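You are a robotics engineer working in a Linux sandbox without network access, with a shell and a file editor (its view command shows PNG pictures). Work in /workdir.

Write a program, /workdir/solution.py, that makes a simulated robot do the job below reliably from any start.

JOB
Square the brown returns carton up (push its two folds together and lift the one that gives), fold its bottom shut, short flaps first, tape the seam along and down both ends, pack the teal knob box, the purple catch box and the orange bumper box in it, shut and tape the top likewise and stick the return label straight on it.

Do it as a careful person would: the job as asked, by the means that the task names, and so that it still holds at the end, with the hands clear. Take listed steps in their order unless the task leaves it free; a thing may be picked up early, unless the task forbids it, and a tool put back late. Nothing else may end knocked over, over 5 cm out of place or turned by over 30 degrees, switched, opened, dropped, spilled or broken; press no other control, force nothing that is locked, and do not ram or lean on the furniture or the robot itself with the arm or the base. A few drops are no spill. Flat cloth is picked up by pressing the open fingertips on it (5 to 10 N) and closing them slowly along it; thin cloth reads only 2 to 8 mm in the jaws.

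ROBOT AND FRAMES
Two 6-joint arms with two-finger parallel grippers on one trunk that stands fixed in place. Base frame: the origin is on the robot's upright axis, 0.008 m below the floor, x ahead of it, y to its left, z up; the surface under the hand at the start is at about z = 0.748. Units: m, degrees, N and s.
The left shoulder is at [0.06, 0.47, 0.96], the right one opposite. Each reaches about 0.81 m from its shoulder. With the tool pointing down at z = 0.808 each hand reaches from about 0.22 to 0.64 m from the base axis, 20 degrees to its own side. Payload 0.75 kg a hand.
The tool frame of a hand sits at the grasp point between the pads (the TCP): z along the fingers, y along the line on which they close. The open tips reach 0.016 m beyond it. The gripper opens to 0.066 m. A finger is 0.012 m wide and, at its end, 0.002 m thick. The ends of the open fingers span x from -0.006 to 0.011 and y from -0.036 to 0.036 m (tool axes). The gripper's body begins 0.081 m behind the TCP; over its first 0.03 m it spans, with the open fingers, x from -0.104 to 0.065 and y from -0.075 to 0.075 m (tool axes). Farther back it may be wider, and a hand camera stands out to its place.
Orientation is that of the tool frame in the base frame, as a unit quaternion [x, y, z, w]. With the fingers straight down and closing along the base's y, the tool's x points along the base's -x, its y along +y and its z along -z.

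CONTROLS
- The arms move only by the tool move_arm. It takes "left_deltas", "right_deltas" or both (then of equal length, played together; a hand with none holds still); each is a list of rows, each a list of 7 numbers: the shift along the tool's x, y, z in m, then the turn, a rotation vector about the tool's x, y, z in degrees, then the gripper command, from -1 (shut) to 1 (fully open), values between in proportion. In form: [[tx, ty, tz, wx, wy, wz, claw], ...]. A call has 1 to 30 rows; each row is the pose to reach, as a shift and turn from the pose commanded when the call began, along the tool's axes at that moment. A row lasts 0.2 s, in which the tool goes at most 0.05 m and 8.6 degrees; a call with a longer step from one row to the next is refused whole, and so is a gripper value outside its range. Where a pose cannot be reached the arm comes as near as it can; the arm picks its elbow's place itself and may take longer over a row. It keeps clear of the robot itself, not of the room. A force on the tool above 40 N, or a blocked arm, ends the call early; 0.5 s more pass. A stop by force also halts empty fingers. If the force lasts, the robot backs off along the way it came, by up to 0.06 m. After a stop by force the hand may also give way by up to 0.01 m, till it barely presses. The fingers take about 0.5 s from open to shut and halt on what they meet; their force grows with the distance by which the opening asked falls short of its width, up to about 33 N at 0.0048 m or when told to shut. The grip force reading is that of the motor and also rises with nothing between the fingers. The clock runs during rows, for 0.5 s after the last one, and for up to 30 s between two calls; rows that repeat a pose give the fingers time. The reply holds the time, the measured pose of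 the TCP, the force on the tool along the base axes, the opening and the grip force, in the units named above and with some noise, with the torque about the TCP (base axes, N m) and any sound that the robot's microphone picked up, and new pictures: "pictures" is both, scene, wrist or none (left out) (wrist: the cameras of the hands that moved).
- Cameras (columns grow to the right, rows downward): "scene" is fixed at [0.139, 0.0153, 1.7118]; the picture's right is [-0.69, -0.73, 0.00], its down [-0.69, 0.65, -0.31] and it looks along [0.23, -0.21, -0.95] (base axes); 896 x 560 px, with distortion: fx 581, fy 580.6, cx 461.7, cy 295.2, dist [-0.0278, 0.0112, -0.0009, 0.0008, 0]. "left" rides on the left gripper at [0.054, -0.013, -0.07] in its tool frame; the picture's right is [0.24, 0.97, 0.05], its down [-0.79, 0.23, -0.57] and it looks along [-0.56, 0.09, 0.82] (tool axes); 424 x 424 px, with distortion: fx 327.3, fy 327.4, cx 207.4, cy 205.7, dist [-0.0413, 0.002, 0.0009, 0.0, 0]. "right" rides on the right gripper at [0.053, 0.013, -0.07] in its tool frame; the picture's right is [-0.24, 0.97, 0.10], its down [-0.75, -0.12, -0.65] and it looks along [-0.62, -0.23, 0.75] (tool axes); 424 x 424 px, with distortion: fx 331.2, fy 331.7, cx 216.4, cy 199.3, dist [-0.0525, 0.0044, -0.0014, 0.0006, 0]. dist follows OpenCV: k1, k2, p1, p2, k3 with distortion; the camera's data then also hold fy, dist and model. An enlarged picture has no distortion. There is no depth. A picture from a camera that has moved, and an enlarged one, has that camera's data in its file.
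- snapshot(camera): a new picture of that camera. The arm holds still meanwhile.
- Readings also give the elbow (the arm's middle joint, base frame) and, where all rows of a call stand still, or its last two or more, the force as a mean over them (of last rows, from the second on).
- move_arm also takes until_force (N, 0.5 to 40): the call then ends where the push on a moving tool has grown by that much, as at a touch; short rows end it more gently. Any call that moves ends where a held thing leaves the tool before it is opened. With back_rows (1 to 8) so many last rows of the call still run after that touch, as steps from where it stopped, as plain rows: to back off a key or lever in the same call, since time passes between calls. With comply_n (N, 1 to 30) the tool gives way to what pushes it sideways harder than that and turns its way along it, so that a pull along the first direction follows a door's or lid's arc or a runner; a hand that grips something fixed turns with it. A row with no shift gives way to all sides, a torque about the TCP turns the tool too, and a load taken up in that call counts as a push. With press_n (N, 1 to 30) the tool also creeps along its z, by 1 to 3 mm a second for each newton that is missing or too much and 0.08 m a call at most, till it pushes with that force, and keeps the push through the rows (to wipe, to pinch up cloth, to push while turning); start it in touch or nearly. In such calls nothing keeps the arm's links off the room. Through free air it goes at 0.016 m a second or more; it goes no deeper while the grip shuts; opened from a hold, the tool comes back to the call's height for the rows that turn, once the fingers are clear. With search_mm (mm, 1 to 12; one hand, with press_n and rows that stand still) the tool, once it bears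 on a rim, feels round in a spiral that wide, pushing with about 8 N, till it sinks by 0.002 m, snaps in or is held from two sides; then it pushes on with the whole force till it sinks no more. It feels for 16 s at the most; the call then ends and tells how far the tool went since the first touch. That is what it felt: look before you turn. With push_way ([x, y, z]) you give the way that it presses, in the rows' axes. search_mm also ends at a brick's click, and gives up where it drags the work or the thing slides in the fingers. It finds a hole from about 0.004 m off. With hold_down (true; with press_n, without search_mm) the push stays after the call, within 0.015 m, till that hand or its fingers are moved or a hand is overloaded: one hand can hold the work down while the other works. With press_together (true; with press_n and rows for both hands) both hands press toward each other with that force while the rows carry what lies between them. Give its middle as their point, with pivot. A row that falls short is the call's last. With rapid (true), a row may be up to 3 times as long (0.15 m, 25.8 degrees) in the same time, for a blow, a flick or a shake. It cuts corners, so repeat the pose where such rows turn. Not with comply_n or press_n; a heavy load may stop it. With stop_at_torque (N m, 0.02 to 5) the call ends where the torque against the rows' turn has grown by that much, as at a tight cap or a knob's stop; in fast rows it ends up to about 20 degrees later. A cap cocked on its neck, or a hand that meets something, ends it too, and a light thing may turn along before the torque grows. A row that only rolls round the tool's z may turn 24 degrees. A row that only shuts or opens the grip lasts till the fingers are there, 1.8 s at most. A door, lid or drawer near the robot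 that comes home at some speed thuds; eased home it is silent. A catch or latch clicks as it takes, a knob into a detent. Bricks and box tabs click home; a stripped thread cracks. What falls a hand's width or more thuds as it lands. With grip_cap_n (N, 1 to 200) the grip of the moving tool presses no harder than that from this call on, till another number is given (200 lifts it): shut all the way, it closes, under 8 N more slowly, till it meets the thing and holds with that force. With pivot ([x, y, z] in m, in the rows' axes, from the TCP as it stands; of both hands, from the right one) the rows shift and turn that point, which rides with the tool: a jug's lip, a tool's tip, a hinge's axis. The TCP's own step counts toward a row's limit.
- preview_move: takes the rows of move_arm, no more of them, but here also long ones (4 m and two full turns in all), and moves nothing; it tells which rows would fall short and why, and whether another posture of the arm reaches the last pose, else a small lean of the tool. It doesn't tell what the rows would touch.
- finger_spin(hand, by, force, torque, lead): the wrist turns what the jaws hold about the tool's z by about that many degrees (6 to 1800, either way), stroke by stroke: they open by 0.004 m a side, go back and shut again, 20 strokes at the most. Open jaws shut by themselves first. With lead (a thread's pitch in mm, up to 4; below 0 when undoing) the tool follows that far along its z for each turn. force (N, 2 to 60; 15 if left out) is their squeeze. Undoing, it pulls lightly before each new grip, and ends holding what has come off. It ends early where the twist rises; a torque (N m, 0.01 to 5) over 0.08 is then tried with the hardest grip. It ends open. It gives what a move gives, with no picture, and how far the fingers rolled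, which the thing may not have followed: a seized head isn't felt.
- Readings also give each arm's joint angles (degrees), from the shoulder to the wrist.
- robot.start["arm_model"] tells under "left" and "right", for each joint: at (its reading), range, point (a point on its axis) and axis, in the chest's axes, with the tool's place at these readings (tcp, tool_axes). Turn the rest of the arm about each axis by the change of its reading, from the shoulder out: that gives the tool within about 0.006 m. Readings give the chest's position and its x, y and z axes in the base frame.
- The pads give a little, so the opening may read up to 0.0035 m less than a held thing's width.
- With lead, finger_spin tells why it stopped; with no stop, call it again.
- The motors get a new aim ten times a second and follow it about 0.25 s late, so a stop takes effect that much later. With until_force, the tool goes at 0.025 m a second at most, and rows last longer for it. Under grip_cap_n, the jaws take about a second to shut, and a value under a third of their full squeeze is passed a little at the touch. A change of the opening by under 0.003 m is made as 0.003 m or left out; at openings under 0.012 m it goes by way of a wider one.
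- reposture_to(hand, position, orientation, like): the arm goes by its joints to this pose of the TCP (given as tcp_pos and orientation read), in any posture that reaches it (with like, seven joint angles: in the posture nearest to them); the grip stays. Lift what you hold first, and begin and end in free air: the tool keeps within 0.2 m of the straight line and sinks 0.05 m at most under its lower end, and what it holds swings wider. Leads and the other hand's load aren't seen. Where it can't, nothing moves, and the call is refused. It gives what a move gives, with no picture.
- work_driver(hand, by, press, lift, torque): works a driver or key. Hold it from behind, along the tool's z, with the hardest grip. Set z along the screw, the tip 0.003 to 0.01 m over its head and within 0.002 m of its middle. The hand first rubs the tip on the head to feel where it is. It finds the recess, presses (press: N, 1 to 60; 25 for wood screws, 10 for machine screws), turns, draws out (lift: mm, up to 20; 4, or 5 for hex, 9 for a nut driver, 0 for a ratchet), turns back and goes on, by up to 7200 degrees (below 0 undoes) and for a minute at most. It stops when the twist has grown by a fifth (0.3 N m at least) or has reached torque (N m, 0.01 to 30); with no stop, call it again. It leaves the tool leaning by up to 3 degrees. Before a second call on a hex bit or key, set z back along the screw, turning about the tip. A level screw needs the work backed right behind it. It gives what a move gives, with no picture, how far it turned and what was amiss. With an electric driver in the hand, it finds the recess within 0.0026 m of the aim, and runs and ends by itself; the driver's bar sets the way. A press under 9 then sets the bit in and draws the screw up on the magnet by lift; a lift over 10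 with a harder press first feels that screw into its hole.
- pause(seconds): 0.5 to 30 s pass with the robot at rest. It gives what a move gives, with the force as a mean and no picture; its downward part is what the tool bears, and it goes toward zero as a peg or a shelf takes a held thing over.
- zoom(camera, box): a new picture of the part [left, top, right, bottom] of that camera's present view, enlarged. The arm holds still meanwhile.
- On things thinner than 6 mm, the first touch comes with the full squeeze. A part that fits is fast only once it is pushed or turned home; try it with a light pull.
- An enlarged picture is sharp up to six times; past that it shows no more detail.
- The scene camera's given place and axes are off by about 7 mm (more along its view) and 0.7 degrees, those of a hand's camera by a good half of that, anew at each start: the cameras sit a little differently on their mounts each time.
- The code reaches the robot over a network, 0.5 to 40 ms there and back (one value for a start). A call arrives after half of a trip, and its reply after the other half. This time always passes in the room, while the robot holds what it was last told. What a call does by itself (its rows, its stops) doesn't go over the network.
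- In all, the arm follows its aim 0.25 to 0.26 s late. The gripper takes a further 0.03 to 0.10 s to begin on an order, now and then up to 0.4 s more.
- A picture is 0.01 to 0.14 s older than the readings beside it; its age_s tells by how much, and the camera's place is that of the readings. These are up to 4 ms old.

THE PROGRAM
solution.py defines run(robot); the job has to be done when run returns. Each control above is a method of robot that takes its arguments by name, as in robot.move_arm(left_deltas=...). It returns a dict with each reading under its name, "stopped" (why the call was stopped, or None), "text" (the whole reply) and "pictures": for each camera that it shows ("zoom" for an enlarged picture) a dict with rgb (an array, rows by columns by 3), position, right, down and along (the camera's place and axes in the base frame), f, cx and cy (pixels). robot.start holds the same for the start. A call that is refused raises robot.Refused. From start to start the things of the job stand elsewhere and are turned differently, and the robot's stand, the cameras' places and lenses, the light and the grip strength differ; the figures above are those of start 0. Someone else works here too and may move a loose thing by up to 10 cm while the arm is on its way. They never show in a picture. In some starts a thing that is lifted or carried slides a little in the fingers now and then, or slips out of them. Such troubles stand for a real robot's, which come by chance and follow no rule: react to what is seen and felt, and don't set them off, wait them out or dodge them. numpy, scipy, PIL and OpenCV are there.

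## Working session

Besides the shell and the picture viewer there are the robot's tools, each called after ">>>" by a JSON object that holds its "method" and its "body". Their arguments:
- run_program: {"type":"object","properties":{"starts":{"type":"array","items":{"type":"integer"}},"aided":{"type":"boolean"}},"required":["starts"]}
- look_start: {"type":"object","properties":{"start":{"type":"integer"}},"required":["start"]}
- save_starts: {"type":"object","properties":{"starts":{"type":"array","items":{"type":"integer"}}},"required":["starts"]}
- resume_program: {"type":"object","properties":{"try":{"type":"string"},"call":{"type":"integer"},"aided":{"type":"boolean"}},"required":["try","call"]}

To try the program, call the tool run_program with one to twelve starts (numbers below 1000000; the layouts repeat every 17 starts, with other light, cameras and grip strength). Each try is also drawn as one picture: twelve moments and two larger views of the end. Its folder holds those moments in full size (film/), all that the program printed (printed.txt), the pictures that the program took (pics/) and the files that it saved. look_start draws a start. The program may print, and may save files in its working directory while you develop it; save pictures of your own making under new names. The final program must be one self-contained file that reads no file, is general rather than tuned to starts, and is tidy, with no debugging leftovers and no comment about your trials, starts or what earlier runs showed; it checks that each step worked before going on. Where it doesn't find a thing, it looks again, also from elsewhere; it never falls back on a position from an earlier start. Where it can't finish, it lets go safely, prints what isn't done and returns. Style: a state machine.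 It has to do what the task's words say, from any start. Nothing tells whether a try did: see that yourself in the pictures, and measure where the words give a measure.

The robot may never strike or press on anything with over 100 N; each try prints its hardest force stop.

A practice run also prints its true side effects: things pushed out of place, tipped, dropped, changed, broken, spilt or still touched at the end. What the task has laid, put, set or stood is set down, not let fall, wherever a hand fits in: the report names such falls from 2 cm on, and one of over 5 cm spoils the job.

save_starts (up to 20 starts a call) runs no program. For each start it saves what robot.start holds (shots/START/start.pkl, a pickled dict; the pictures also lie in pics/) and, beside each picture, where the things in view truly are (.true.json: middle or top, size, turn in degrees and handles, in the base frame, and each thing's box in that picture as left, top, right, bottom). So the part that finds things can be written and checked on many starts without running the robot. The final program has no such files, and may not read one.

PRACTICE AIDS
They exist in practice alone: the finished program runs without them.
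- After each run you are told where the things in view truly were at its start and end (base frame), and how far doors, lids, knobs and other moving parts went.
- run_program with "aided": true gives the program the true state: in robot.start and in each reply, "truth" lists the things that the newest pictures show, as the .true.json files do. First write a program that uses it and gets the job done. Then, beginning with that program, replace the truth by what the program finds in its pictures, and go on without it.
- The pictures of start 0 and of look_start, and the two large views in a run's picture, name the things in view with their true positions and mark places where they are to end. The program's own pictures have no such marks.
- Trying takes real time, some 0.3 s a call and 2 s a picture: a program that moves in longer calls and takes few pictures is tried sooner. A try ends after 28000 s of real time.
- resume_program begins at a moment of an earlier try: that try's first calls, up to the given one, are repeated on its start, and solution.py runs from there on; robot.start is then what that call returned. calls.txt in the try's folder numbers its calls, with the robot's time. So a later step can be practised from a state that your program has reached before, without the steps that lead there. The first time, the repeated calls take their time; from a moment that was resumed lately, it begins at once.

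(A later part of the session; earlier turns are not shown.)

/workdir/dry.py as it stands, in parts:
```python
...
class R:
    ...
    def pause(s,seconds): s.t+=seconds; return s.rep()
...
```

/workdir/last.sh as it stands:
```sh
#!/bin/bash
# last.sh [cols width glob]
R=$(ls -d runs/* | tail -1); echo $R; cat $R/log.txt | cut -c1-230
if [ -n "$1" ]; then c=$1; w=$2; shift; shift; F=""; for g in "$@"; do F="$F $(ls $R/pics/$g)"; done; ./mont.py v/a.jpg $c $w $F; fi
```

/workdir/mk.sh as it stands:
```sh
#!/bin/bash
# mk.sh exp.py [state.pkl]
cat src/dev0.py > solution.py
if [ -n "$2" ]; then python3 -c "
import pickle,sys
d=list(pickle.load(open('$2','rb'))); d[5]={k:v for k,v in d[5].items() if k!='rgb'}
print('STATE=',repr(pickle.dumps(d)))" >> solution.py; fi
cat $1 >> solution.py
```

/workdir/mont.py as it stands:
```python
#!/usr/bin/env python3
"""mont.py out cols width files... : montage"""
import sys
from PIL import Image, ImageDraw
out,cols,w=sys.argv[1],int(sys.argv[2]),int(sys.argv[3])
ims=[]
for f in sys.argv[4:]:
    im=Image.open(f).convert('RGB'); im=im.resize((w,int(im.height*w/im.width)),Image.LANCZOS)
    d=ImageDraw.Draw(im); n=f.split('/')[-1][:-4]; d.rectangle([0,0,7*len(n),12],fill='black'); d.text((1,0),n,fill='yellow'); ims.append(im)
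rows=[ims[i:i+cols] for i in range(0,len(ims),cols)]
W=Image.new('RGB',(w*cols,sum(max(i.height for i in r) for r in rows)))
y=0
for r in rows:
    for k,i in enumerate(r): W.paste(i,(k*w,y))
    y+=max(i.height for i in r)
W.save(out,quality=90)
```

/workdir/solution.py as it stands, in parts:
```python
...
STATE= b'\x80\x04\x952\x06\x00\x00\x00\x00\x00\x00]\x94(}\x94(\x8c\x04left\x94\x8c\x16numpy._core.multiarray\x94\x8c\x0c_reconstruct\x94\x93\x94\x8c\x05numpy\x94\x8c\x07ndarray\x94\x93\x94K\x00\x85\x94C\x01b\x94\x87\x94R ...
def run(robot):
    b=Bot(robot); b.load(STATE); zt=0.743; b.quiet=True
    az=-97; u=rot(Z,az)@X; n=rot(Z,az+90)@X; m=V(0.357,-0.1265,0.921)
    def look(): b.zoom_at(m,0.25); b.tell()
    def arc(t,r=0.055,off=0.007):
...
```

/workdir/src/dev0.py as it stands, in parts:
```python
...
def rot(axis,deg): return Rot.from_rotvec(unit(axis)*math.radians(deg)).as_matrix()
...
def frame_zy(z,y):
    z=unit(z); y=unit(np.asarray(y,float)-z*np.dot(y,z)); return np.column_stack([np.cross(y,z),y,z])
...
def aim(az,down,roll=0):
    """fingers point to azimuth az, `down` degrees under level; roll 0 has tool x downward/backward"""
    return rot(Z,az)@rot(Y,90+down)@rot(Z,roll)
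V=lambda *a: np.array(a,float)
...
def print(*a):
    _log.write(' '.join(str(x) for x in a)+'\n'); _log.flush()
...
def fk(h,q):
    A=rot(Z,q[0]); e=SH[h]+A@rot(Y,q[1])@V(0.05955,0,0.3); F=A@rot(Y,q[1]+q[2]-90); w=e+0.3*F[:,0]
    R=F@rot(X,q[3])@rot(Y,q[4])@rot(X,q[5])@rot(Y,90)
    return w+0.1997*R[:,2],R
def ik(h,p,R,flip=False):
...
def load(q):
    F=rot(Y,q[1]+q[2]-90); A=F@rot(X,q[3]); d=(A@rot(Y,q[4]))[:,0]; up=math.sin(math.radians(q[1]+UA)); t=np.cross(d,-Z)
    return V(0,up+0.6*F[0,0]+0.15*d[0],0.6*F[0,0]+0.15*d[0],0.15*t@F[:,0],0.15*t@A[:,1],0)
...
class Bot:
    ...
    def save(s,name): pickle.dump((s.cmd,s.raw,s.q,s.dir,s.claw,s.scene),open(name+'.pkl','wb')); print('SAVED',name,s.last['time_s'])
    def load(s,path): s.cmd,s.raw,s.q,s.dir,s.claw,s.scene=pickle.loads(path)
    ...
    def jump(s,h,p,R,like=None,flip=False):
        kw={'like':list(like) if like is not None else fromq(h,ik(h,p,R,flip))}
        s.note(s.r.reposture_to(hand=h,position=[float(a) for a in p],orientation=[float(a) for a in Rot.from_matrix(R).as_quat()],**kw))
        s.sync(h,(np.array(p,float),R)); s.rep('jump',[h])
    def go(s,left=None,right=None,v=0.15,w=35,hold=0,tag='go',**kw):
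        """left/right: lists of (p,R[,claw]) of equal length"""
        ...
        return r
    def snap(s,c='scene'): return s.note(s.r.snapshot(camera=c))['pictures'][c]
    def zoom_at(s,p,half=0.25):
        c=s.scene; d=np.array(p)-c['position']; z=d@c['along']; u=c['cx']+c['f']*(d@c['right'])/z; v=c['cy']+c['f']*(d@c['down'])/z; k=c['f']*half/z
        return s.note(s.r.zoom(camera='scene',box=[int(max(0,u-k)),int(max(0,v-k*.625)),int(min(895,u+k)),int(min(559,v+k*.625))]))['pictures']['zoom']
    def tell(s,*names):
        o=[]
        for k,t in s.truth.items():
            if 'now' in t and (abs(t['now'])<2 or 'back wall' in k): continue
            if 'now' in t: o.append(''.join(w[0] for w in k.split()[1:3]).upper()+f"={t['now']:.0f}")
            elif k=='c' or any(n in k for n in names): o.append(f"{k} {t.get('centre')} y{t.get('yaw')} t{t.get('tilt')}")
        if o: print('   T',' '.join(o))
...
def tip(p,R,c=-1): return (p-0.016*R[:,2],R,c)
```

View /workdir/start0/pics/000_scene.png

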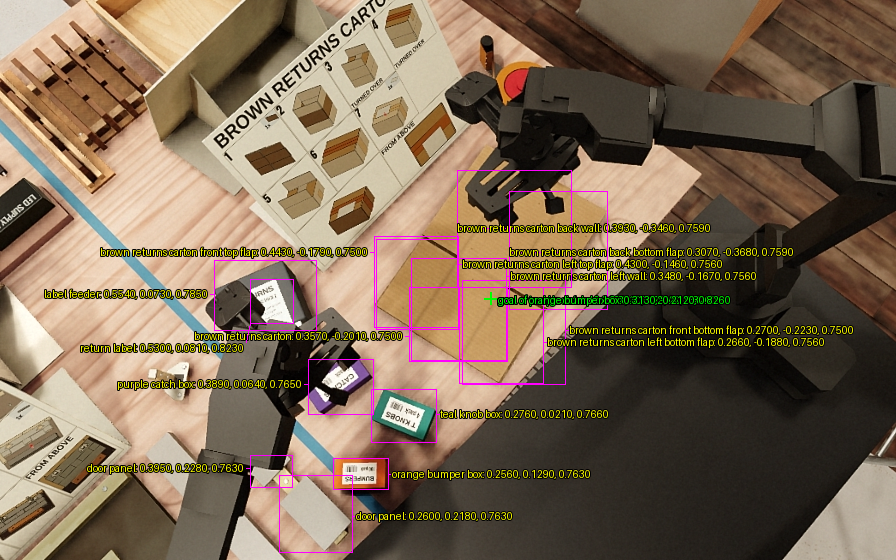

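```bash
cd /workdir && ls v runs/030_start2 runs/030_start2/film runs/030_start2/pics runs/017_start2/film && cat exp/e8.py exp/e10.py exp/e11.py
```

```text
runs/017_start2/film:
00_0s.png
01_6s.png
02_6s.png
03_9s.png
04_9s.png
05_13s.png
06_13s.png
07_16s.png
08_23s.png
09_26s.png
10_26s.png
11_26s.png

runs/030_start2:
calls.txt
film
film.png
log.txt
pics
printed.txt
s1.pkl
s2.pkl
solution.py

runs/030_start2/film:
00_187s.png
01_187s.png
02_198s.png
03_198s.png
04_198s.png
05_209s.png
06_209s.png
07_238s.png
08_238s.png
09_238s.png
10_241s.png
11_241s.png

runs/030_start2/pics:
125_zoom.json
125_zoom.png
129_zoom.json
129_zoom.png
131_zoom.json
131_zoom.png
134_zoom.json
134_zoom.png
136_zoom.json
136_zoom.png
138_zoom.json
138_zoom.png
142_zoom.json
142_zoom.png

v:
a.jpg
b.jpg
g0.jpg
g12.jpg
g16.jpg
g4.jpg
g8.jpg
def run(robot):
    b=Bot(robot); b.scene=robot.start['pictures']['scene']; zt=0.743
    b.jump('left',*b.pose('left')); b.jump('right',*b.pose('right'))
    G=V(0.47,-0.429,0.772); Rg0=rot(Z,14); Rgt=aim(0,55,0); grip=V(-0.075,-0.017,-0.003); roller=V(0.141,-0.051,0)
    R=Rg0@Rgt; p=G+Rg0@grip
    b.go(right=[(p-0.08*R[:,2]+0.03*Z,R,0.4),(p-0.05*R[:,2],R,0.4)],hold=1,pictures='wrist'); 
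    b.go(right=(p,R,0.4),v=0.08,hold=1)
    b.go(right=(None,None,-1),hold=3,pictures='both'); b.tell('gun')
    print([ (k,t) for k,t in b.truth.items() if 'gun' in k or 'tape' in k])
    b.go(right=(p+0.1*Z,R),v=0.08,hold=3,pictures='both'); b.tell('gun')
    def tool(pr,n,t,phi):
        c,s=math.cos(math.radians(phi)),math.sin(math.radians(phi)); x=c*n+s*t; y=s*n-c*t; Rg=np.column_stack([x,y,np.cross(x,y)])
        return pr+Rg@(grip-roller),Rg@Rgt
    s=rot(Z,110)@X; p0=V(0.45,-0.22,zt+0.012+0.012)
    b.go(right=tool(p0+0.1*Z,-Z,s,-20),left=(V(0.45,0.07,zt+0.08),aim(-70,45),-1),hold=2,pictures='both'); b.tell('gun')
    b.go(right=tool(p0+0.02*Z,-Z,s,-20),left=(V(0.45,0.07,zt+0.014),aim(-70,45),-1),hold=2,pictures='both'); b.tell('gun')
    print([ (k,t) for k,t in b.truth.items() if 'gun' in k or 'tape' in k])
    b.save('s1')
def run(robot):
    b=Bot(robot); b.scene=b.snap(); zt=0.743
    p,R=b.pose('right')
    b.go(right=(p+0.1*Z,R),v=0.08)
    b.go(right=(p+0.2*Z,R),v=0.08,hold=3,pictures='both'); gun_rel(b)
    b.go(right=(p+0.3*Z,R),v=0.08,hold=3,pictures='both'); gun_rel(b)
    r=b.go(right=(p+0.27*Z,R),v=0.08,hold=3); print(r['right_moment'])
    Rgt=aim(0,28,0); grip=V(-0.075,-0.017,-0.003); roller=V(0.141,-0.051,0)
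    def tool(pr,n,t,phi):
        c,s=math.cos(math.radians(phi)),math.sin(math.radians(phi)); x=c*n+s*t; y=s*n-c*t; Rg=np.column_stack([x,y,np.cross(x,y)])
        return pr+Rg@(grip-roller),Rg@Rgt
    s=rot(Z,-125)@X; p0=V(0.5,-0.03,zt+0.012+0.012)
    b.jump('left',V(0.36,0.05,zt+0.08),aim(-60,45))
    b.go(right=tool(V(0.45,-0.3,0.88),-Z,s,-20),hold=2,pictures='both'); gun_rel(b)
    b.go(right=tool(p0+0.03*Z,-Z,s,-20),left=(V(0.36,0.05,zt+0.014),aim(-60,45),1),hold=2,pictures='both'); gun_rel(b)
    b.zoom_at(p0,0.3)
    b.save('s1')
def run(robot):
    b=Bot(robot); b.scene=b.snap(); zt=0.743
    b.jump('left',V(0.35,0.4,1.05),aim(0,90))
    for az,p0,ph,dz in ((-140,V(0.52,-0.1,zt+0.024),-55,0.016),(-178,V(0.5,0.039,zt+0.022),-55,0.02)):
        s=rot(Z,az)@X
        def look():
            b.zoom_at(p0+0.08*s+0.03*Z,0.2); gun_rel(b)
        T=tool(p0+0.08*Z,-Z,s,ph); b.jump('right',*T,like=fromq('right',ik('right',*T)))
        b.quiet=True; b.go(right=[tool(p0+0.02*Z,-Z,s,ph)],hold=1); b.quiet=False
        p0=p0-dz*Z
        b.go(right=tool(p0,-Z,s,ph),v=0.03,hold=6); look()
        b.go(right=tool(p0+0.12*s,-Z,s,ph),v=0.04,hold=2); look()
        b.go(right=tool(p0+0.12*s+0.08*Z,-Z,s,ph),v=0.1); look()
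    b.tell()
```

View /workdir/runs/030_start2/film.png

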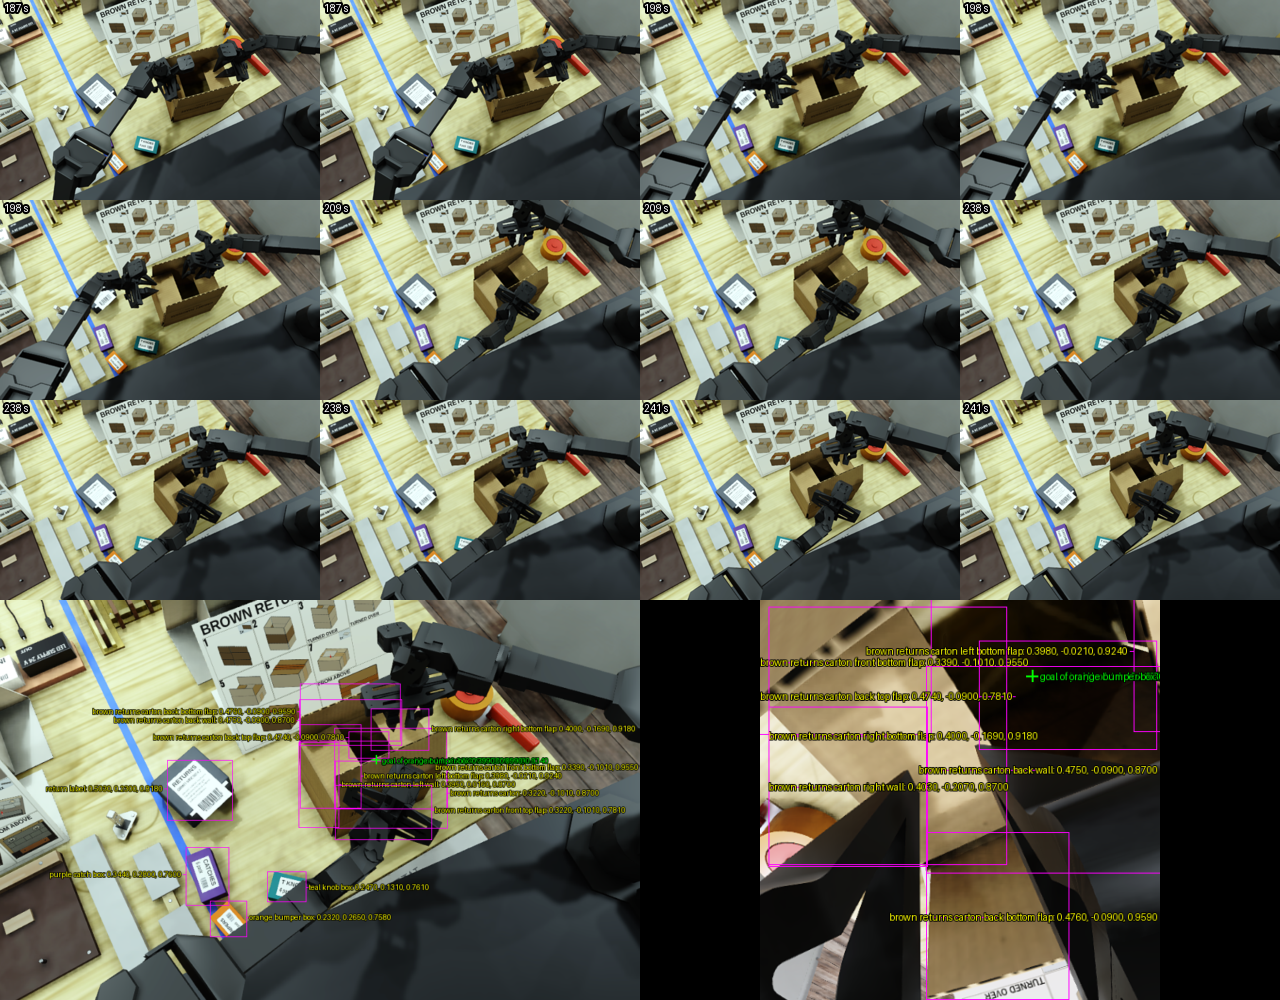

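View /workdir/runs/017_start2/film.png

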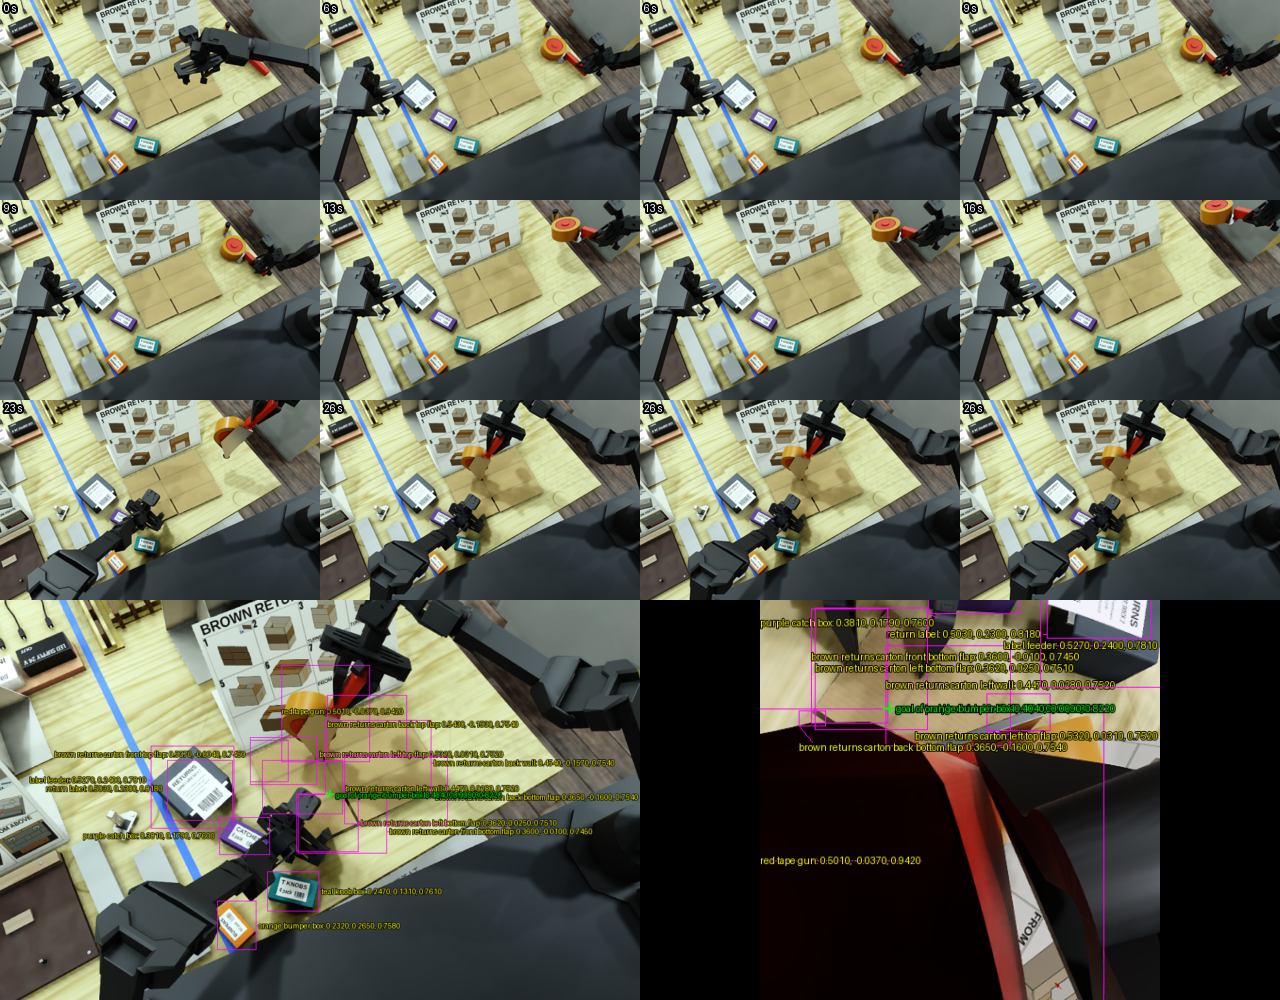

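```bash
cd /workdir && cat >> src/dev0.py <<'EOF'
def carton(b,z,guess):
    """true centre (at height z) and yaw from the walls in view"""
    T=b.truth
    if 'c' not in T: return guess
    az=T['c']['yaw']; n=rot(Z,az+90)@X; f=V(*T['c']['centre']); m=f+0.0768*n*np.sign((guess[0]-f)@n)
    if 'c back wall' in T and 'centre' in T['c back wall']: m=(f+V(*T['c back wall']['centre']))/2
    m[2]=z; return m,az+180*round((guess[1]-az)/180)
EOF
cat > exp/e17.py <<'EOF'
def run(robot):
    b=Bot(robot); b.load(STATE); zt=0.743; b.quiet=True
    az=-99; m=V(0.349,-0.131,0.9175)
    def look():
        nonlocal m,az,u,n
        b.zoom_at(m,0.25); b.tell(); m,az=carton(b,m[2],(m,az)); u=rot(Z,az)@X; n=rot(Z,az+90)@X
    u=n=None; look()
    b.go(left=(b.cmd['left'][0]-0.08*u,None))
    R=frame_zy(-Z-0.27*u+0.2*n,-u); H=m-0.11*u+0.012*u+0.025*n
    b.jump('right',*tip(m+0.14*Z,R)[:2])
    b.go(right=[tip(H+0.1*Z,R,1),tip(H+0.03*Z,R,1)],hold=1,pictures='wrist'); b.quiet=False
    b.go(right=[tip(H-0.02*Z,R,1),tip(H-0.03*Z,R,0.4),tip(H-0.038*Z-0.003*u,R,0.1)],v=0.04,hold=1,pictures='wrist'); look()
    b.go(right=(None,None,-0.35),hold=10,pictures='wrist'); look()
    b.go(right=[tip(H-0.03*Z,R,0.4),tip(H-0.02*Z,R,1),tip(H+0.03*Z,R,1)],v=0.04); b.go(right=tip(H+0.12*Z+0.1*u,R,1)); look(); b.save('s0')
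    m[2]=0.921; b.quiet=True
    def both(t,r=0.05,off=0.007):
        a=math.radians(t); d=0.075-r*math.sin(a)+off*math.cos(a); z=r*math.cos(a)+off*math.sin(a)
        return tip(m-d*n+z*Z,aim(az+48,np.interp(t,[0,90],[22,38]),0),-1),tip(m+(d+0.004)*n+(z-0.003)*Z,aim(az+90,90,0),-0.3)
    def sweep(ts,**k):
        P=[both(t,**k) for t in ts]; b.go(left=[p[0] for p in P],right=[p[1] for p in P],v=0.06,hold=2); b.zoom_at(m,0.25); b.tell()
    L,R=both(0,off=0.025)
    b.jump('left',L[0]-0.15*u-0.02*n,L[1],flip=True); b.go(right=(R[0]+0.06*Z,R[1]))
    sweep([0],off=0.025); b.quiet=False
    sweep([0,20,40,60]); sweep([75,90,99]); robot.pause(seconds=25)
    b.quiet=True; sweep([70,50,40]); b.save('s1')
EOF
./mk.sh exp/e17.py runs/029_start2/s1.pkl && ./dry.py
```

```text
WARN call 13 right [ 39.  33.  43.   0. 103.  48.] 18
dry ok 53 s
```

>>> {"method": "resume_program", "body": {"try": "runs/029_start2", "call": 112, "aided": true}}

```text
start 2: the program crashed; ended at 260 s after 12 calls; force stops 0; side effects: none; picture: runs/031_start2/film.png
truly, at the start (base frame, m): brown returns carton middle [0.443, 0.002, 0.745], turned -88.0 degrees; teal knob box middle [0.247, 0.131, 0.761], turned -127.0 degrees; brown returns carton inside top [0.398, 0.0, 0.822], turned -88.0 degrees; purple catch box middle [0.381, 0.179, 0.76], turned -142.0 degrees; orange bumper box middle [0.232, 0.265, 0.758], turned 21.0 degrees; return label middle [0.503, 0.23, 0.818], turned -66.0 degrees; door panel middle [0.395, 0.372, 0.758], turned 7.0 degrees; brown returns carton back bottom flap middle [0.359, -0.151, 0.754], turned to 0.0 degrees (shut 90.0, open 0.0); label feeder middle [0.527, 0.24, 0.781], turned -66.0 degrees; press-in hinge middle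 [0.521, 0.408, 0.779], turned -41.0 degrees; brown returns carton front bottom flap middle [0.354, -0.001, 0.745], turned to 0.0 degrees (shut 90.0, open 0.0); brown returns carton back wall middle [0.448, -0.148, 0.754], turned to 178.0 degrees (shut 90.0, open 0.0); brown returns carton left bottom flap middle [0.357, 0.034, 0.752], turned to 0.0 degrees (shut 90.0, open 0.0); door panel middle [0.252, 0.357, 0.758], turned 10.0 degrees; plain stile middle [0.342, 0.469, 0.753], turned -172.0 degrees; brown returns carton left wall middle [0.441, 0.037, 0.752], turned to 2.0 degrees (shut 90.0, open 0.0)
truly, at the end (base frame, m): brown returns carton middle [0.28, -0.11, 0.87], turned -96.0 degrees; teal knob box middle [0.247, 0.131, 0.761], turned -127.0 degrees; brown returns carton inside top [0.356, -0.118, 0.914], turned -96.0 degrees; purple catch box middle [0.344, 0.28, 0.76], turned -180.0 degrees; orange bumper box middle [0.232, 0.265, 0.758], turned 21.0 degrees; return label middle [0.503, 0.23, 0.818], turned -66.0 degrees; brown returns carton back bottom flap middle [0.433, -0.13, 0.959], turned to -1.1 degrees (shut 90.0, open 0.0); brown returns carton front bottom flap middle [0.28, -0.11, 0.959], turned to 0.7 degrees (shut 90.0, open 0.0); brown returns carton right bottom flap middle [0.349, -0.193, 0.915], turned to 92.0 degrees (shut 90.0, open 0.0); brown returns carton left bottom flap middle [0.363, -0.047, 0.915], turned to 92.0 degrees (shut 90.0, open 0.0); brown returns carton left wall middle [0.368, -0.009, 0.87], turned to 88.6 degrees (shut 90.0, open 0.0); brown returns carton back wall middle [0.432, -0.13, 0.87], turned to 91.4 degrees (shut 90.0, open 0.0); brown returns carton right wall middle [0.344, -0.231, 0.87], turned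 to 88.6 degrees (shut 90.0, open 0.0); brown returns carton left top flap middle [0.368, -0.009, 0.785], turned to -0.0 degrees (shut 90.0, open 0.0); brown returns carton back top flap middle [0.432, -0.13, 0.781], turned to 0.2 degrees (shut 90.0, open 0.0); brown returns carton right top flap middle [0.344, -0.231, 0.785], turned to 0.0 degrees (shut 90.0, open 0.0)
truly, parts that move: brown returns carton back bottom flap turns from 90 (shut) to 0 (open) degrees: 0 at the start, -1.1 to 1.2 on the way, -1.1 at the end; brown returns carton front bottom flap turns from 90 (shut) to 0 (open) degrees: 0 at the start, 0 to 1 on the way, 0.7 at the end; brown returns carton back wall turns from 90 (shut) to 0 (open) degrees: 178 at the start, 91.3 to 178 on the way, 91.4 at the end; brown returns carton left bottom flap turns from 90 (shut) to 0 (open) degrees: 0 at the start, 0 to 162.9 on the way, 92 at the end; brown returns carton left wall turns from 90 (shut) to 0 (open) degrees: 2 at the start, 2 to 88.7 on the way, 88.6 at the end; brown returns carton right bottom flap turns from 90 (shut) to 0 (open) degrees: 65.3 at the start, 65.3 to 151.6 on the way, 92 at the end; brown returns carton right wall turns from 90 (shut) to 0 (open) degrees: 87.8 at the start, 87.4 to 88.7 on the way, 88.6 at the end; brown returns carton left top flap turns from 90 (shut) to 0 (open) degrees: -0 at the start, -0 to -0 on the way, -0 at the end
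Traceback (most recent call last):
  File "solution.py", line 165, in run
    b.jump('left',L[0]-0.15*u-0.02*n,L[1],flip=True); b.go(right=(R[0]+0.06*Z,R[1]))
    ~~~~~~^^^^^^^^^^^^^^^^^^^^^^^^^^^^^^^^^^^^^^^^^^
  File "solution.py", line 80, in jump
    s.note(s.r.reposture_to(hand=h,position=[float(a) for a in p],orientation=[float(a) for a in Rot.from_matrix(R).as_quat()],**kw))
           ~~~~~~~~~~~~~~~~^^^^^^^^^^^^^^^^^^^^^^^^^^^^^^^^^^^^^^^^^^^^^^^^^^^^^^^^^^^^^^^^^^^^^^^^^^^^^^^^^^^^^^^^^^^^^^^^^^^^^^^^^
Refused: it found no way there; nothing moved
```

```bash
cd /workdir && ./last.sh 3 500 '*zoom.png'
```

```text
runs/031_start2
   T c [0.273, -0.116, 0.87] y-99.0 t90 RB=92 LB=78 LW=88 RW=88
253.3 go r p[ 0.385 -0.036  0.897] e[0 3 2] r0.5 F[-3 -4  5] w36
   T c [0.274, -0.115, 0.87] y-98.0 t90 LB=148 LW=88 RB=92 RW=88
255.5 go r p[ 0.385 -0.035  0.897] e[0 4 2] r0.9 F[1 1 1] w22
   !! {'stopped': 'stopped in row 5 (right hand): the held thing left the tool; the commanded pose is now the measured one', 'stopped in row 5 (right hand)': 'the held thing left the tool; the commanded pose is now the measured on
   T c [0.275, -0.124, 0.87] y-97.0 t90 LB=163 LW=89 RB=92 RW=89
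258.2 go r p[ 0.386 -0.04   0.975] e[ 1  2 12] r1.3 F[ 2  2 -5] w66
259.9 go r p[ 0.372 -0.143  1.061] e[ 0 -2  8] r1.2 F[6 6 0] w66
   T c [0.28, -0.11, 0.87] y-96.0 t90 RB=92 LB=92 LW=89 RW=89
SAVED s0 259.9
```

View /workdir/v/a.jpg

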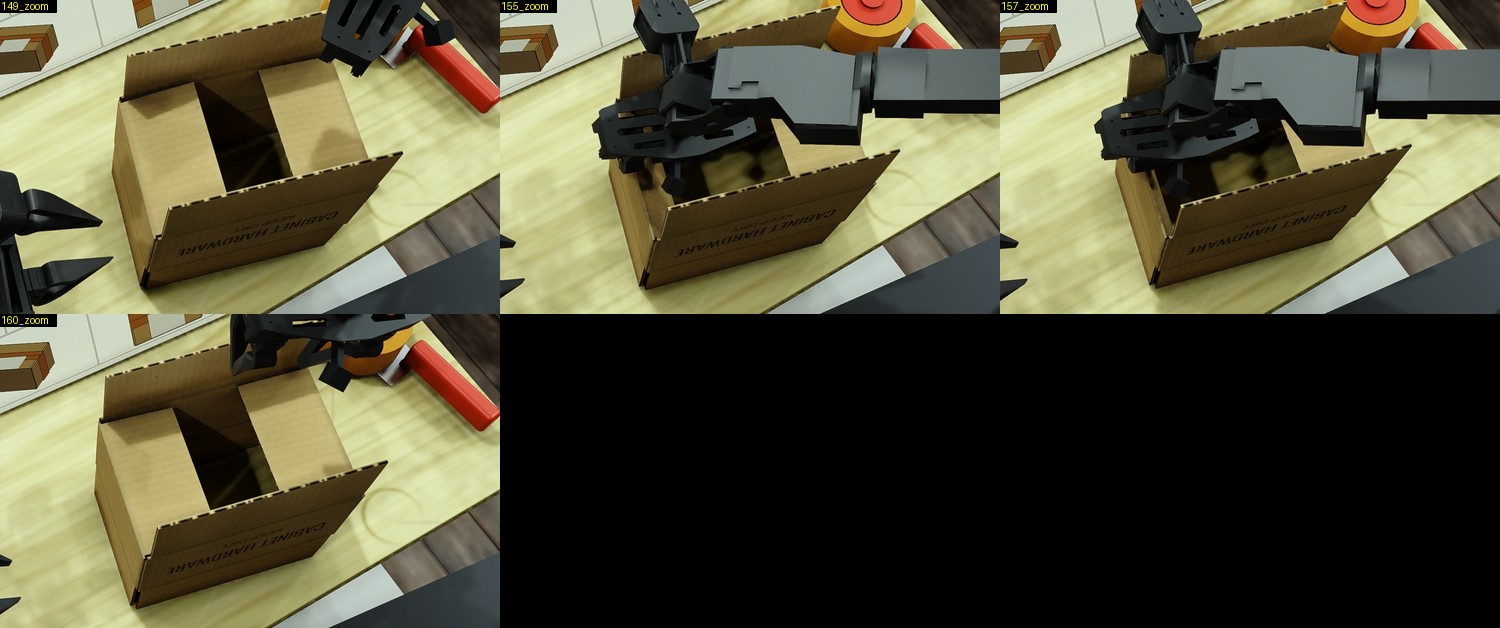

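```bash
cd /workdir; tail -3 runs/031_start2/calls.txt | cut -c1-150
cat > exp/e18.py <<'EOF'
def run(robot):
    b=Bot(robot); b.load(STATE); zt=0.743; b.quiet=True
    az=-96; m=V(0.356,-0.12,0.921); u=rot(Z,az)@X; n=rot(Z,az+90)@X
    def both(t,r=0.05,off=0.007):
        a=math.radians(t); d=0.075-r*math.sin(a)+off*math.cos(a); z=r*math.cos(a)+off*math.sin(a)
        return tip(m-d*n+z*Z-0.005*u,aim(az+42,42,0),-1),tip(m+(d+0.004)*n+(z-0.003)*Z+0.005*u,frame_zy(-Z-0.35*u,-u),-0.5)
    def sweep(ts,**k):
        P=[both(t,**k) for t in ts]; b.go(left=[p[0] for p in P],right=[p[1] for p in P],v=0.06,hold=2); b.zoom_at(m,0.25); b.tell(); print(b.q['left'].round(),b.q['right'].round())
    L,R=both(0,off=0.025)
    print(b.q['left'],ik('left',L[0]-0.12*u+0.06*Z,L[1]))
    b.jump('left',L[0]-0.2*u+0.08*Z,L[1]); b.go(right=(R[0]+0.06*Z,R[1]))
    sweep([0],off=0.025); b.quiet=False
    sweep([0,20,40,60]); sweep([75,90,99]); robot.pause(seconds=25)
    b.quiet=True; sweep([70,50,40]); b.save('s1')
EOF
./mk.sh exp/e18.py runs/031_start2/s0.pkl && ./dry.py; cat /tmp/dry/log.txt
```

```text
121 258.2 s move_arm
122 259.9 s move_arm
123 259.9 s zoom
JUMP 1 left [-27.   7. 127. -89.  62. 130.] [-63. -14. 118.  14.  30. -19.]
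dry ok 39 s
[-27.241   7.318 126.762 -88.731  61.87  130.156] [-70.483  -0.353 106.819  25.618  29.186 -33.915]
[-77.  23.  86.  35.  30. -47.] [34. 24. 74. 16. 70. 36.]
10.1 go l p[ 0.317 -0.106  0.974] e[ 2 -4 11] r1.7 F[0 1 0] w66
10.1 go r p[ 0.393 -0.133  0.979] e[-1  1 14] r2.0 F[0 0 0] w66
[-70.  29.  80.  27.  27. -35.] [40. 15. 91. 15. 61. 40.]
12.0 go l p[ 0.326 -0.103  0.935] e[1 0 4] r0.7 F[0 1 0] w66
12.0 go r p[ 0.383 -0.131  0.934] e[-1  2  2] r0.6 F[0 0 0] w66
[-69.  32.  81.  29.  22. -37.] [41. 16. 96. 16. 55. 39.]
[-71.  27.  80.  27.  28. -36.] [38. 16. 87. 15. 64. 39.]
SAVED s1 39.1
```

```bash
cd /workdir && sed -i 's/0.005\*u/0.02*u/g; s/b.jump(.left.,L\[0\]-0.2\*u+0.08\*Z,L\[1\])/b.go(left=(L[0]-0.16*u+0.06*Z-0.03*n,L[1]),w=20,v=0.06)/' exp/e18.py && ./mk.sh exp/e18.py runs/031_start2/s0.pkl && ./dry.py
```

```text
WARN call 1 left [-65. -14. 124.   8.  17. -11.] 25
dry ok 40 s
```

>>> {"method": "resume_program", "body": {"try": "runs/031_start2", "call": 122, "aided": true}}

```text
start 2: the program ran to its end; ended at 300 s after 11 calls; force stops 0; side effects: none; picture: runs/032_start2/film.png
truly, at the start (base frame, m): brown returns carton middle [0.443, 0.002, 0.745], turned -88.0 degrees; teal knob box middle [0.247, 0.131, 0.761], turned -127.0 degrees; brown returns carton inside top [0.398, 0.0, 0.822], turned -88.0 degrees; purple catch box middle [0.381, 0.179, 0.76], turned -142.0 degrees; orange bumper box middle [0.232, 0.265, 0.758], turned 21.0 degrees; return label middle [0.503, 0.23, 0.818], turned -66.0 degrees; door panel middle [0.395, 0.372, 0.758], turned 7.0 degrees; brown returns carton back bottom flap middle [0.359, -0.151, 0.754], turned to 0.0 degrees (shut 90.0, open 0.0); label feeder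 middle [0.527, 0.24, 0.781], turned -66.0 degrees; press-in hinge middle [0.521, 0.408, 0.779], turned -41.0 degrees; brown returns carton front bottom flap middle [0.354, -0.001, 0.745], turned to 0.0 degrees (shut 90.0, open 0.0); brown returns carton back wall middle [0.448, -0.148, 0.754], turned to 178.0 degrees (shut 90.0, open 0.0); brown returns carton left bottom flap middle [0.357, 0.034, 0.752], turned to 0.0 degrees (shut 90.0, open 0.0); door panel middle [0.252, 0.357, 0.758], turned 10.0 degrees; plain stile middle [0.342, 0.469, 0.753], turned -172.0 degrees; brown returns carton left wall middle [0.441, 0.037, 0.752], turned to 2.0 degrees (shut 90.0, open 0.0)
truly, at the end (base frame, m): brown returns carton middle [0.339, -0.109, 0.87], turned -117.0 degrees; teal knob box middle [0.247, 0.131, 0.761], turned -127.0 degrees; brown returns carton inside top [0.408, -0.144, 0.914], turned -117.0 degrees; purple catch box middle [0.344, 0.28, 0.76], turned -180.0 degrees; orange bumper box middle [0.232, 0.265, 0.758], turned 21.0 degrees; return label middle [0.503, 0.23, 0.818], turned -66.0 degrees; brown returns carton front bottom flap middle [0.34, -0.109, 0.959], turned to 1.4 degrees (shut 90.0, open 0.0); brown returns carton back bottom flap middle [0.456, -0.166, 0.951], turned to 38.1 degrees (shut 90.0, open 0.0); brown returns carton right bottom flap middle [0.374, -0.208, 0.915], turned to 92.0 degrees (shut 90.0, open 0.0); brown returns carton left bottom flap middle [0.442, -0.077, 0.915], turned to 91.9 degrees (shut 90.0, open 0.0); brown returns carton back wall middle [0.477, -0.176, 0.87], turned to 89.1 degrees (shut 90.0, open 0.0); brown returns carton right wall middle [0.358, -0.242, 0.87], turned to 90.9 degrees (shut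 90.0, open 0.0); brown returns carton left wall middle [0.459, -0.043, 0.87], turned to 90.9 degrees (shut 90.0, open 0.0); brown returns carton front top flap middle [0.338, -0.108, 0.781], turned to -1.3 degrees (shut 90.0, open 0.0); brown returns carton back top flap middle [0.476, -0.176, 0.781], turned to 1.6 degrees (shut 90.0, open 0.0); brown returns carton right top flap middle [0.357, -0.242, 0.785], turned to 0.0 degrees (shut 90.0, open 0.0)
truly, parts that move: brown returns carton back bottom flap turns from 90 (shut) to 0 (open) degrees: 0 at the start, -1.1 to 38.1 on the way, 38.1 at the end; brown returns carton front bottom flap turns from 90 (shut) to 0 (open) degrees: 0 at the start, 0 to 14.7 on the way, 1.4 at the end; brown returns carton back wall turns from 90 (shut) to 0 (open) degrees: 178 at the start, 87.6 to 178 on the way, 89.1 at the end; brown returns carton left bottom flap turns from 90 (shut) to 0 (open) degrees: 0 at the start, 0 to 162.9 on the way, 91.9 at the end; brown returns carton left wall turns from 90 (shut) to 0 (open) degrees: 2 at the start, 2 to 92.4 on the way, 90.9 at the end; brown returns carton right bottom flap turns from 90 (shut) to 0 (open) degrees: 92.2 at the start, 92 to 92.2 on the way, 92 at the end; brown returns carton right wall turns from 90 (shut) to 0 (open) degrees: 87.5 at the start, 87.5 to 92.4 on the way, 90.9 at the end; brown returns carton left top flap turns from 90 (shut) to 0 (open) degrees: -0 at the start, -0 to -0 on the way, -0 at the end
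```

```bash
cd /workdir && ./last.sh 2 500 '*zoom.png'
```

```text
runs/032_start2
[-27.241   7.318 126.762 -88.731  61.87  130.156] [-69.367  -2.79  109.69   24.511  28.34  -32.286]
   T c [0.28, -0.11, 0.87] y-96.0 t90 LB=92 RB=92 LW=89 RW=89
[-76.  21.  90.  36.  29. -48.] [32. 22. 77. 16. 70. 34.]
270.6 go l p[ 0.278 -0.106  0.966] e[-38 -19   3] r3.8 F[-12  11   4] w0
270.6 go r p[ 0.411 -0.163  0.979] e[ 18 -13  15] r3.5 F[14  3  5] w16
   T c [0.282, -0.117, 0.87] y-104.0 t90 FB=15 BB=36 RB=92 LB=92 RW=92 LW=92 BT=3
[-69.  27.  84.  27.  25. -35.] [38. 13. 94. 16. 61. 38.]
272.6 go l p[ 0.331 -0.089  0.927] e[ 4 -1 -4] r0.5 F[ 0 -1  3] w0
272.6 go r p[ 0.38  -0.145  0.94 ] e[-2  3  8] r1.3 F[0 0 4] w16
   T c [0.339, -0.109, 0.87] y-117.0 t90 RB=92 BB=38 LB=92 RW=91 LW=91
[-68.  30.  85.  30.  21. -38.] [39. 14. 99. 17. 54. 37.]
   T c [0.339, -0.109, 0.87] y-117.0 t90 BB=38 RB=92 LB=92 RW=91 LW=91
[-70.  25.  85.  28.  27. -36.] [37. 14. 90. 16. 64. 37.]
SAVED s1 300.3
```

View /workdir/v/a.jpg

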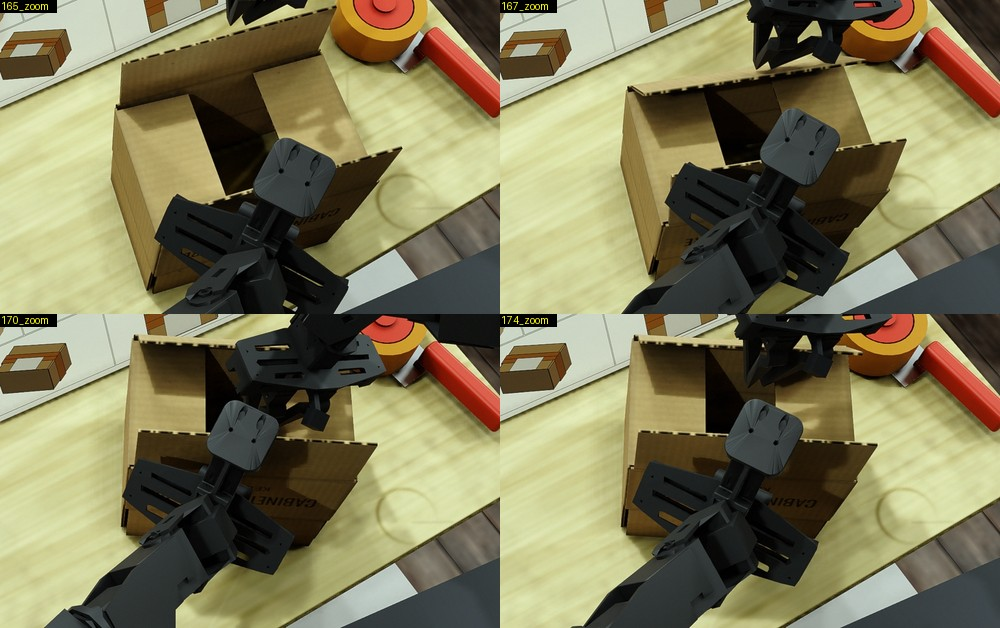

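```bash
cd /workdir && python3 - <<'EOF'
s=open('src/dev0.py').read()
s=s.replace("    def snap(s,","""    def travel(s,claw=None,**T):
        Q={h:ik(h,*t[:2]) for h,t in T.items()}
        n=max(max(2,math.ceil(max(abs(Q[h]-s.q[h])/V(5,4,5,10,8,10)))) for h in T)
        return s.go(**{h:[(*fk(h,s.q[h]+(Q[h]-s.q[h])*k/n),*T[h][2:]) for k in range(1,n+1)] for h in T},v=0.22,w=38)
    def snap(s,""")
open('src/dev0.py','w').write(s)
EOF
cat > exp/e19.py <<'EOF'
def run(robot):
    b=Bot(robot); b.load(STATE); zt=0.743; b.quiet=True
    az=-96; m=V(0.356,-0.12,0.921); u=rot(Z,az)@X; n=rot(Z,az+90)@X
    def look():
        nonlocal m,az,u,n
        b.zoom_at(m,0.25); b.tell(); m,az=carton(b,m[2],(m,az)); u=rot(Z,az)@X; n=rot(Z,az+90)@X
    G=lambda m,az,z,c: tip(m-0.0768*(rot(Z,az+90)@X)+z*Z,aim(az+180,90,0),c)
    b.travel(left=tip(V(0.33,0.15,1.0),aim(-92,35,0),-0.3),right=G(m,az,0.13,0.6))
    b.go(right=G(m,az,0.05,0.6),hold=1); b.go(right=G(m,az,0.05,-1),hold=2)
    m2=V(0.37,-0.08,0.921)
    b.go(right=[G(m+(m2-m)*k/8,az+(-15-az)*k/8,0.052,-1) for k in range(1,9)],hold=2); m=m2; az=-15
    b.go(right=G(m,az,0.052,0.3),hold=2); b.go(right=G(m,az,0.13,0.3)); look(); b.save('s0')
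    def both(t,r=0.052,off=0.0):
        a=math.radians(t); d=0.075-r*math.sin(a)+off*math.cos(a); z=r*math.cos(a)+off*math.sin(a); pitch=np.interp(t,[0,90],[30,45])
        return tip(m+d*n+z*Z,aim(az-80,pitch,0),-0.3),tip(m-d*n+z*Z,aim(az+90,pitch,0),-0.3)
    def sweep(ts,**k):
        P=[both(t,**k) for t in ts]; b.go(left=[p[0] for p in P],right=[p[1] for p in P],v=0.05,hold=2); b.zoom_at(m,0.25); b.tell(); print(b.q['left'].round(),b.q['right'].round())
    L,R=both(0,off=0.04)
    b.go(right=(b.cmd['right'][0]-0.05*n,None)); b.travel(left=L,right=R); b.quiet=False
    sweep([0,20,40]); sweep([60,75,90,97]); b.save('s1'); robot.pause(seconds=25)
    b.quiet=True; sweep([70,50,40],off=0.01); b.save('s2')
EOF
./mk.sh exp/e19.py runs/031_start2/s0.pkl && ./dry.py; grep '^\[' /tmp/dry/log.txt
```

```text
dry ok 50 s
[-45.  28.  82. -58.  46.  84.] [ 36.   1. 123.  74.  32. -98.]
[-49.  34.  76. -46.  45.  73.] [ 40.   9. 118.  62.  28. -85.]
[-44.  27.  83. -58.  47.  84.] [ 35.  -1. 124.  72.  33. -96.]
```

>>> {"method": "resume_program", "body": {"try": "runs/031_start2", "call": 122, "aided": true}}

```text
start 2: the program ran to its end; ended at 312 s after 16 calls; force stops 0; side effects: none; picture: runs/033_start2/film.png
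truly, at the start (base frame, m): brown returns carton middle [0.443, 0.002, 0.745], turned -88.0 degrees; teal knob box middle [0.247, 0.131, 0.761], turned -127.0 degrees; brown returns carton inside top [0.398, 0.0, 0.822], turned -88.0 degrees; purple catch box middle [0.381, 0.179, 0.76], turned -142.0 degrees; orange bumper box middle [0.232, 0.265, 0.758], turned 21.0 degrees; return label middle [0.503, 0.23, 0.818], turned -66.0 degrees; door panel middle [0.395, 0.372, 0.758], turned 7.0 degrees; brown returns carton back bottom flap middle [0.359, -0.151, 0.754], turned to 0.0 degrees (shut 90.0, open 0.0); label feeder middle [0.527, 0.24, 0.781], turned -66.0 degrees; press-in hinge middle [0.521, 0.408, 0.779], turned -41.0 degrees; brown returns carton front bottom flap middle [0.354, -0.001, 0.745], turned to 0.0 degrees (shut 90.0, open 0.0); brown returns carton back wall middle [0.448, -0.148, 0.754], turned to 178.0 degrees (shut 90.0, open 0.0); brown returns carton left bottom flap middle [0.357, 0.034, 0.752], turned to 0.0 degrees (shut 90.0, open 0.0); door panel middle [0.252, 0.357, 0.758], turned 10.0 degrees; plain stile middle [0.342, 0.469, 0.753], turned -172.0 degrees; brown returns carton left wall middle [0.441, 0.037, 0.752], turned to 2.0 degrees (shut 90.0, open 0.0)
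truly, at the end (base frame, m): brown returns carton middle [0.337, -0.218, 0.87], turned -11.0 degrees; teal knob box middle [0.247, 0.131, 0.761], turned -127.0 degrees; brown returns carton inside top [0.351, -0.143, 0.914], turned -11.0 degrees; purple catch box middle [0.344, 0.28, 0.76], turned -180.0 degrees; orange bumper box middle [0.232, 0.265, 0.758], turned 21.0 degrees; return label middle [0.503, 0.23, 0.818], turned -66.0 degrees; brown returns carton back bottom flap middle [0.371, -0.07, 0.959], turned to 1.5 degrees (shut 90.0, open 0.0); brown returns carton front bottom flap middle [0.341, -0.195, 0.95], turned to 38.5 degrees (shut 90.0, open 0.0); brown returns carton right bottom flap middle [0.427, -0.155, 0.915], turned to 91.9 degrees (shut 90.0, open 0.0); brown returns carton left bottom flap middle [0.281, -0.132, 0.915], turned to 91.9 degrees (shut 90.0, open 0.0); brown returns carton back wall middle [0.371, -0.069, 0.87], turned to 92.6 degrees (shut 90.0, open 0.0); brown returns carton right wall middle [0.464, -0.164, 0.87], turned to 87.4 degrees (shut 90.0, open 0.0); brown returns carton left wall middle [0.244, -0.123, 0.87], turned to 87.4 degrees (shut 90.0, open 0.0); brown returns carton back top flap middle [0.371, -0.069, 0.781], turned to 0.5 degrees (shut 90.0, open 0.0); brown returns carton front top flap middle [0.337, -0.217, 0.781], turned to 1.8 degrees (shut 90.0, open 0.0); brown returns carton right top flap middle [0.464, -0.164, 0.785], turned to 0.0 degrees (shut 90.0, open 0.0)
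truly, parts that move: brown returns carton back bottom flap turns from 90 (shut) to 0 (open) degrees: 0 at the start, -1.1 to 13.4 on the way, 1.5 at the end; brown returns carton front bottom flap turns from 90 (shut) to 0 (open) degrees: 0 at the start, -1.4 to 69.1 on the way, 38.5 at the end; brown returns carton back wall turns from 90 (shut) to 0 (open) degrees: 178 at the start, 91.4 to 178 on the way, 92.6 at the end; brown returns carton left bottom flap turns from 90 (shut) to 0 (open) degrees: 0 at the start, 0 to 92 on the way, 91.9 at the end; brown returns carton left wall turns from 90 (shut) to 0 (open) degrees: 2 at the start, 2 to 88.6 on the way, 87.4 at the end; brown returns carton right bottom flap turns from 90 (shut) to 0 (open) degrees: 92 at the start, 91.9 to 92 on the way, 91.9 at the end; brown returns carton right wall turns from 90 (shut) to 0 (open) degrees: 88.6 at the start, 87.4 to 88.6 on the way, 87.4 at the end; brown returns carton left top flap turns from 90 (shut) to 0 (open) degrees: -0 at the start, -0 to -0 on the way, -0 at the end
```

```bash
cd /workdir && ./last.sh 3 450 '*zoom.png'; tail -4 $(ls -d runs/*|tail -1)/calls.txt
```

```text
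runs/033_start2
   T c [0.353, -0.157, 0.87] y-17.0 t90 LB=92 RB=92 LW=87 RW=87
SAVED s0 273.5
281.9 go l p[ 0.425 -0.011  0.968] e[33 21 -2] r3.7 F[-6 16  2] w23
281.9 go r p[ 0.369 -0.142  0.978] e[ 7 -6  8] r1.7 F[ -8 -12   1] w24
   T c [0.351, -0.161, 0.87] y-18.0 t90 BB=13 FB=41 RB=92 LB=92 RW=87 LW=87
[-44.  31.  77. -57.  49.  83.] [ 35.   1. 123.  75.  31. -97.]
284.2 go l p[ 0.388 -0.052  0.923] e[ 1 -1 -3] r0.6 F[ 2 -2  4] w24
284.2 go r p[ 0.372 -0.114  0.94 ] e[ 3  4 14] r2.3 F[3 2 8] w24
   T c [0.338, -0.22, 0.87] y-11.0 t90 FB=69 RB=92 LB=92 RW=87 LW=87 FT=5
[-48.  37.  71. -46.  48.  73.] [ 39.   9. 118.  62.  27. -84.]
SAVED s1 284.2
   T c [0.337, -0.218, 0.87] y-11.0 t90 FB=38 RB=92 LB=92 RW=87 LW=87
[-43.  30.  78. -57.  50.  83.] [ 34.  -1. 124.  73.  32. -96.]
SAVED s2 312.1
135 284.3 s zoom
136 309.8 s pause
137 312.1 s move_arm
138 312.1 s zoom
```

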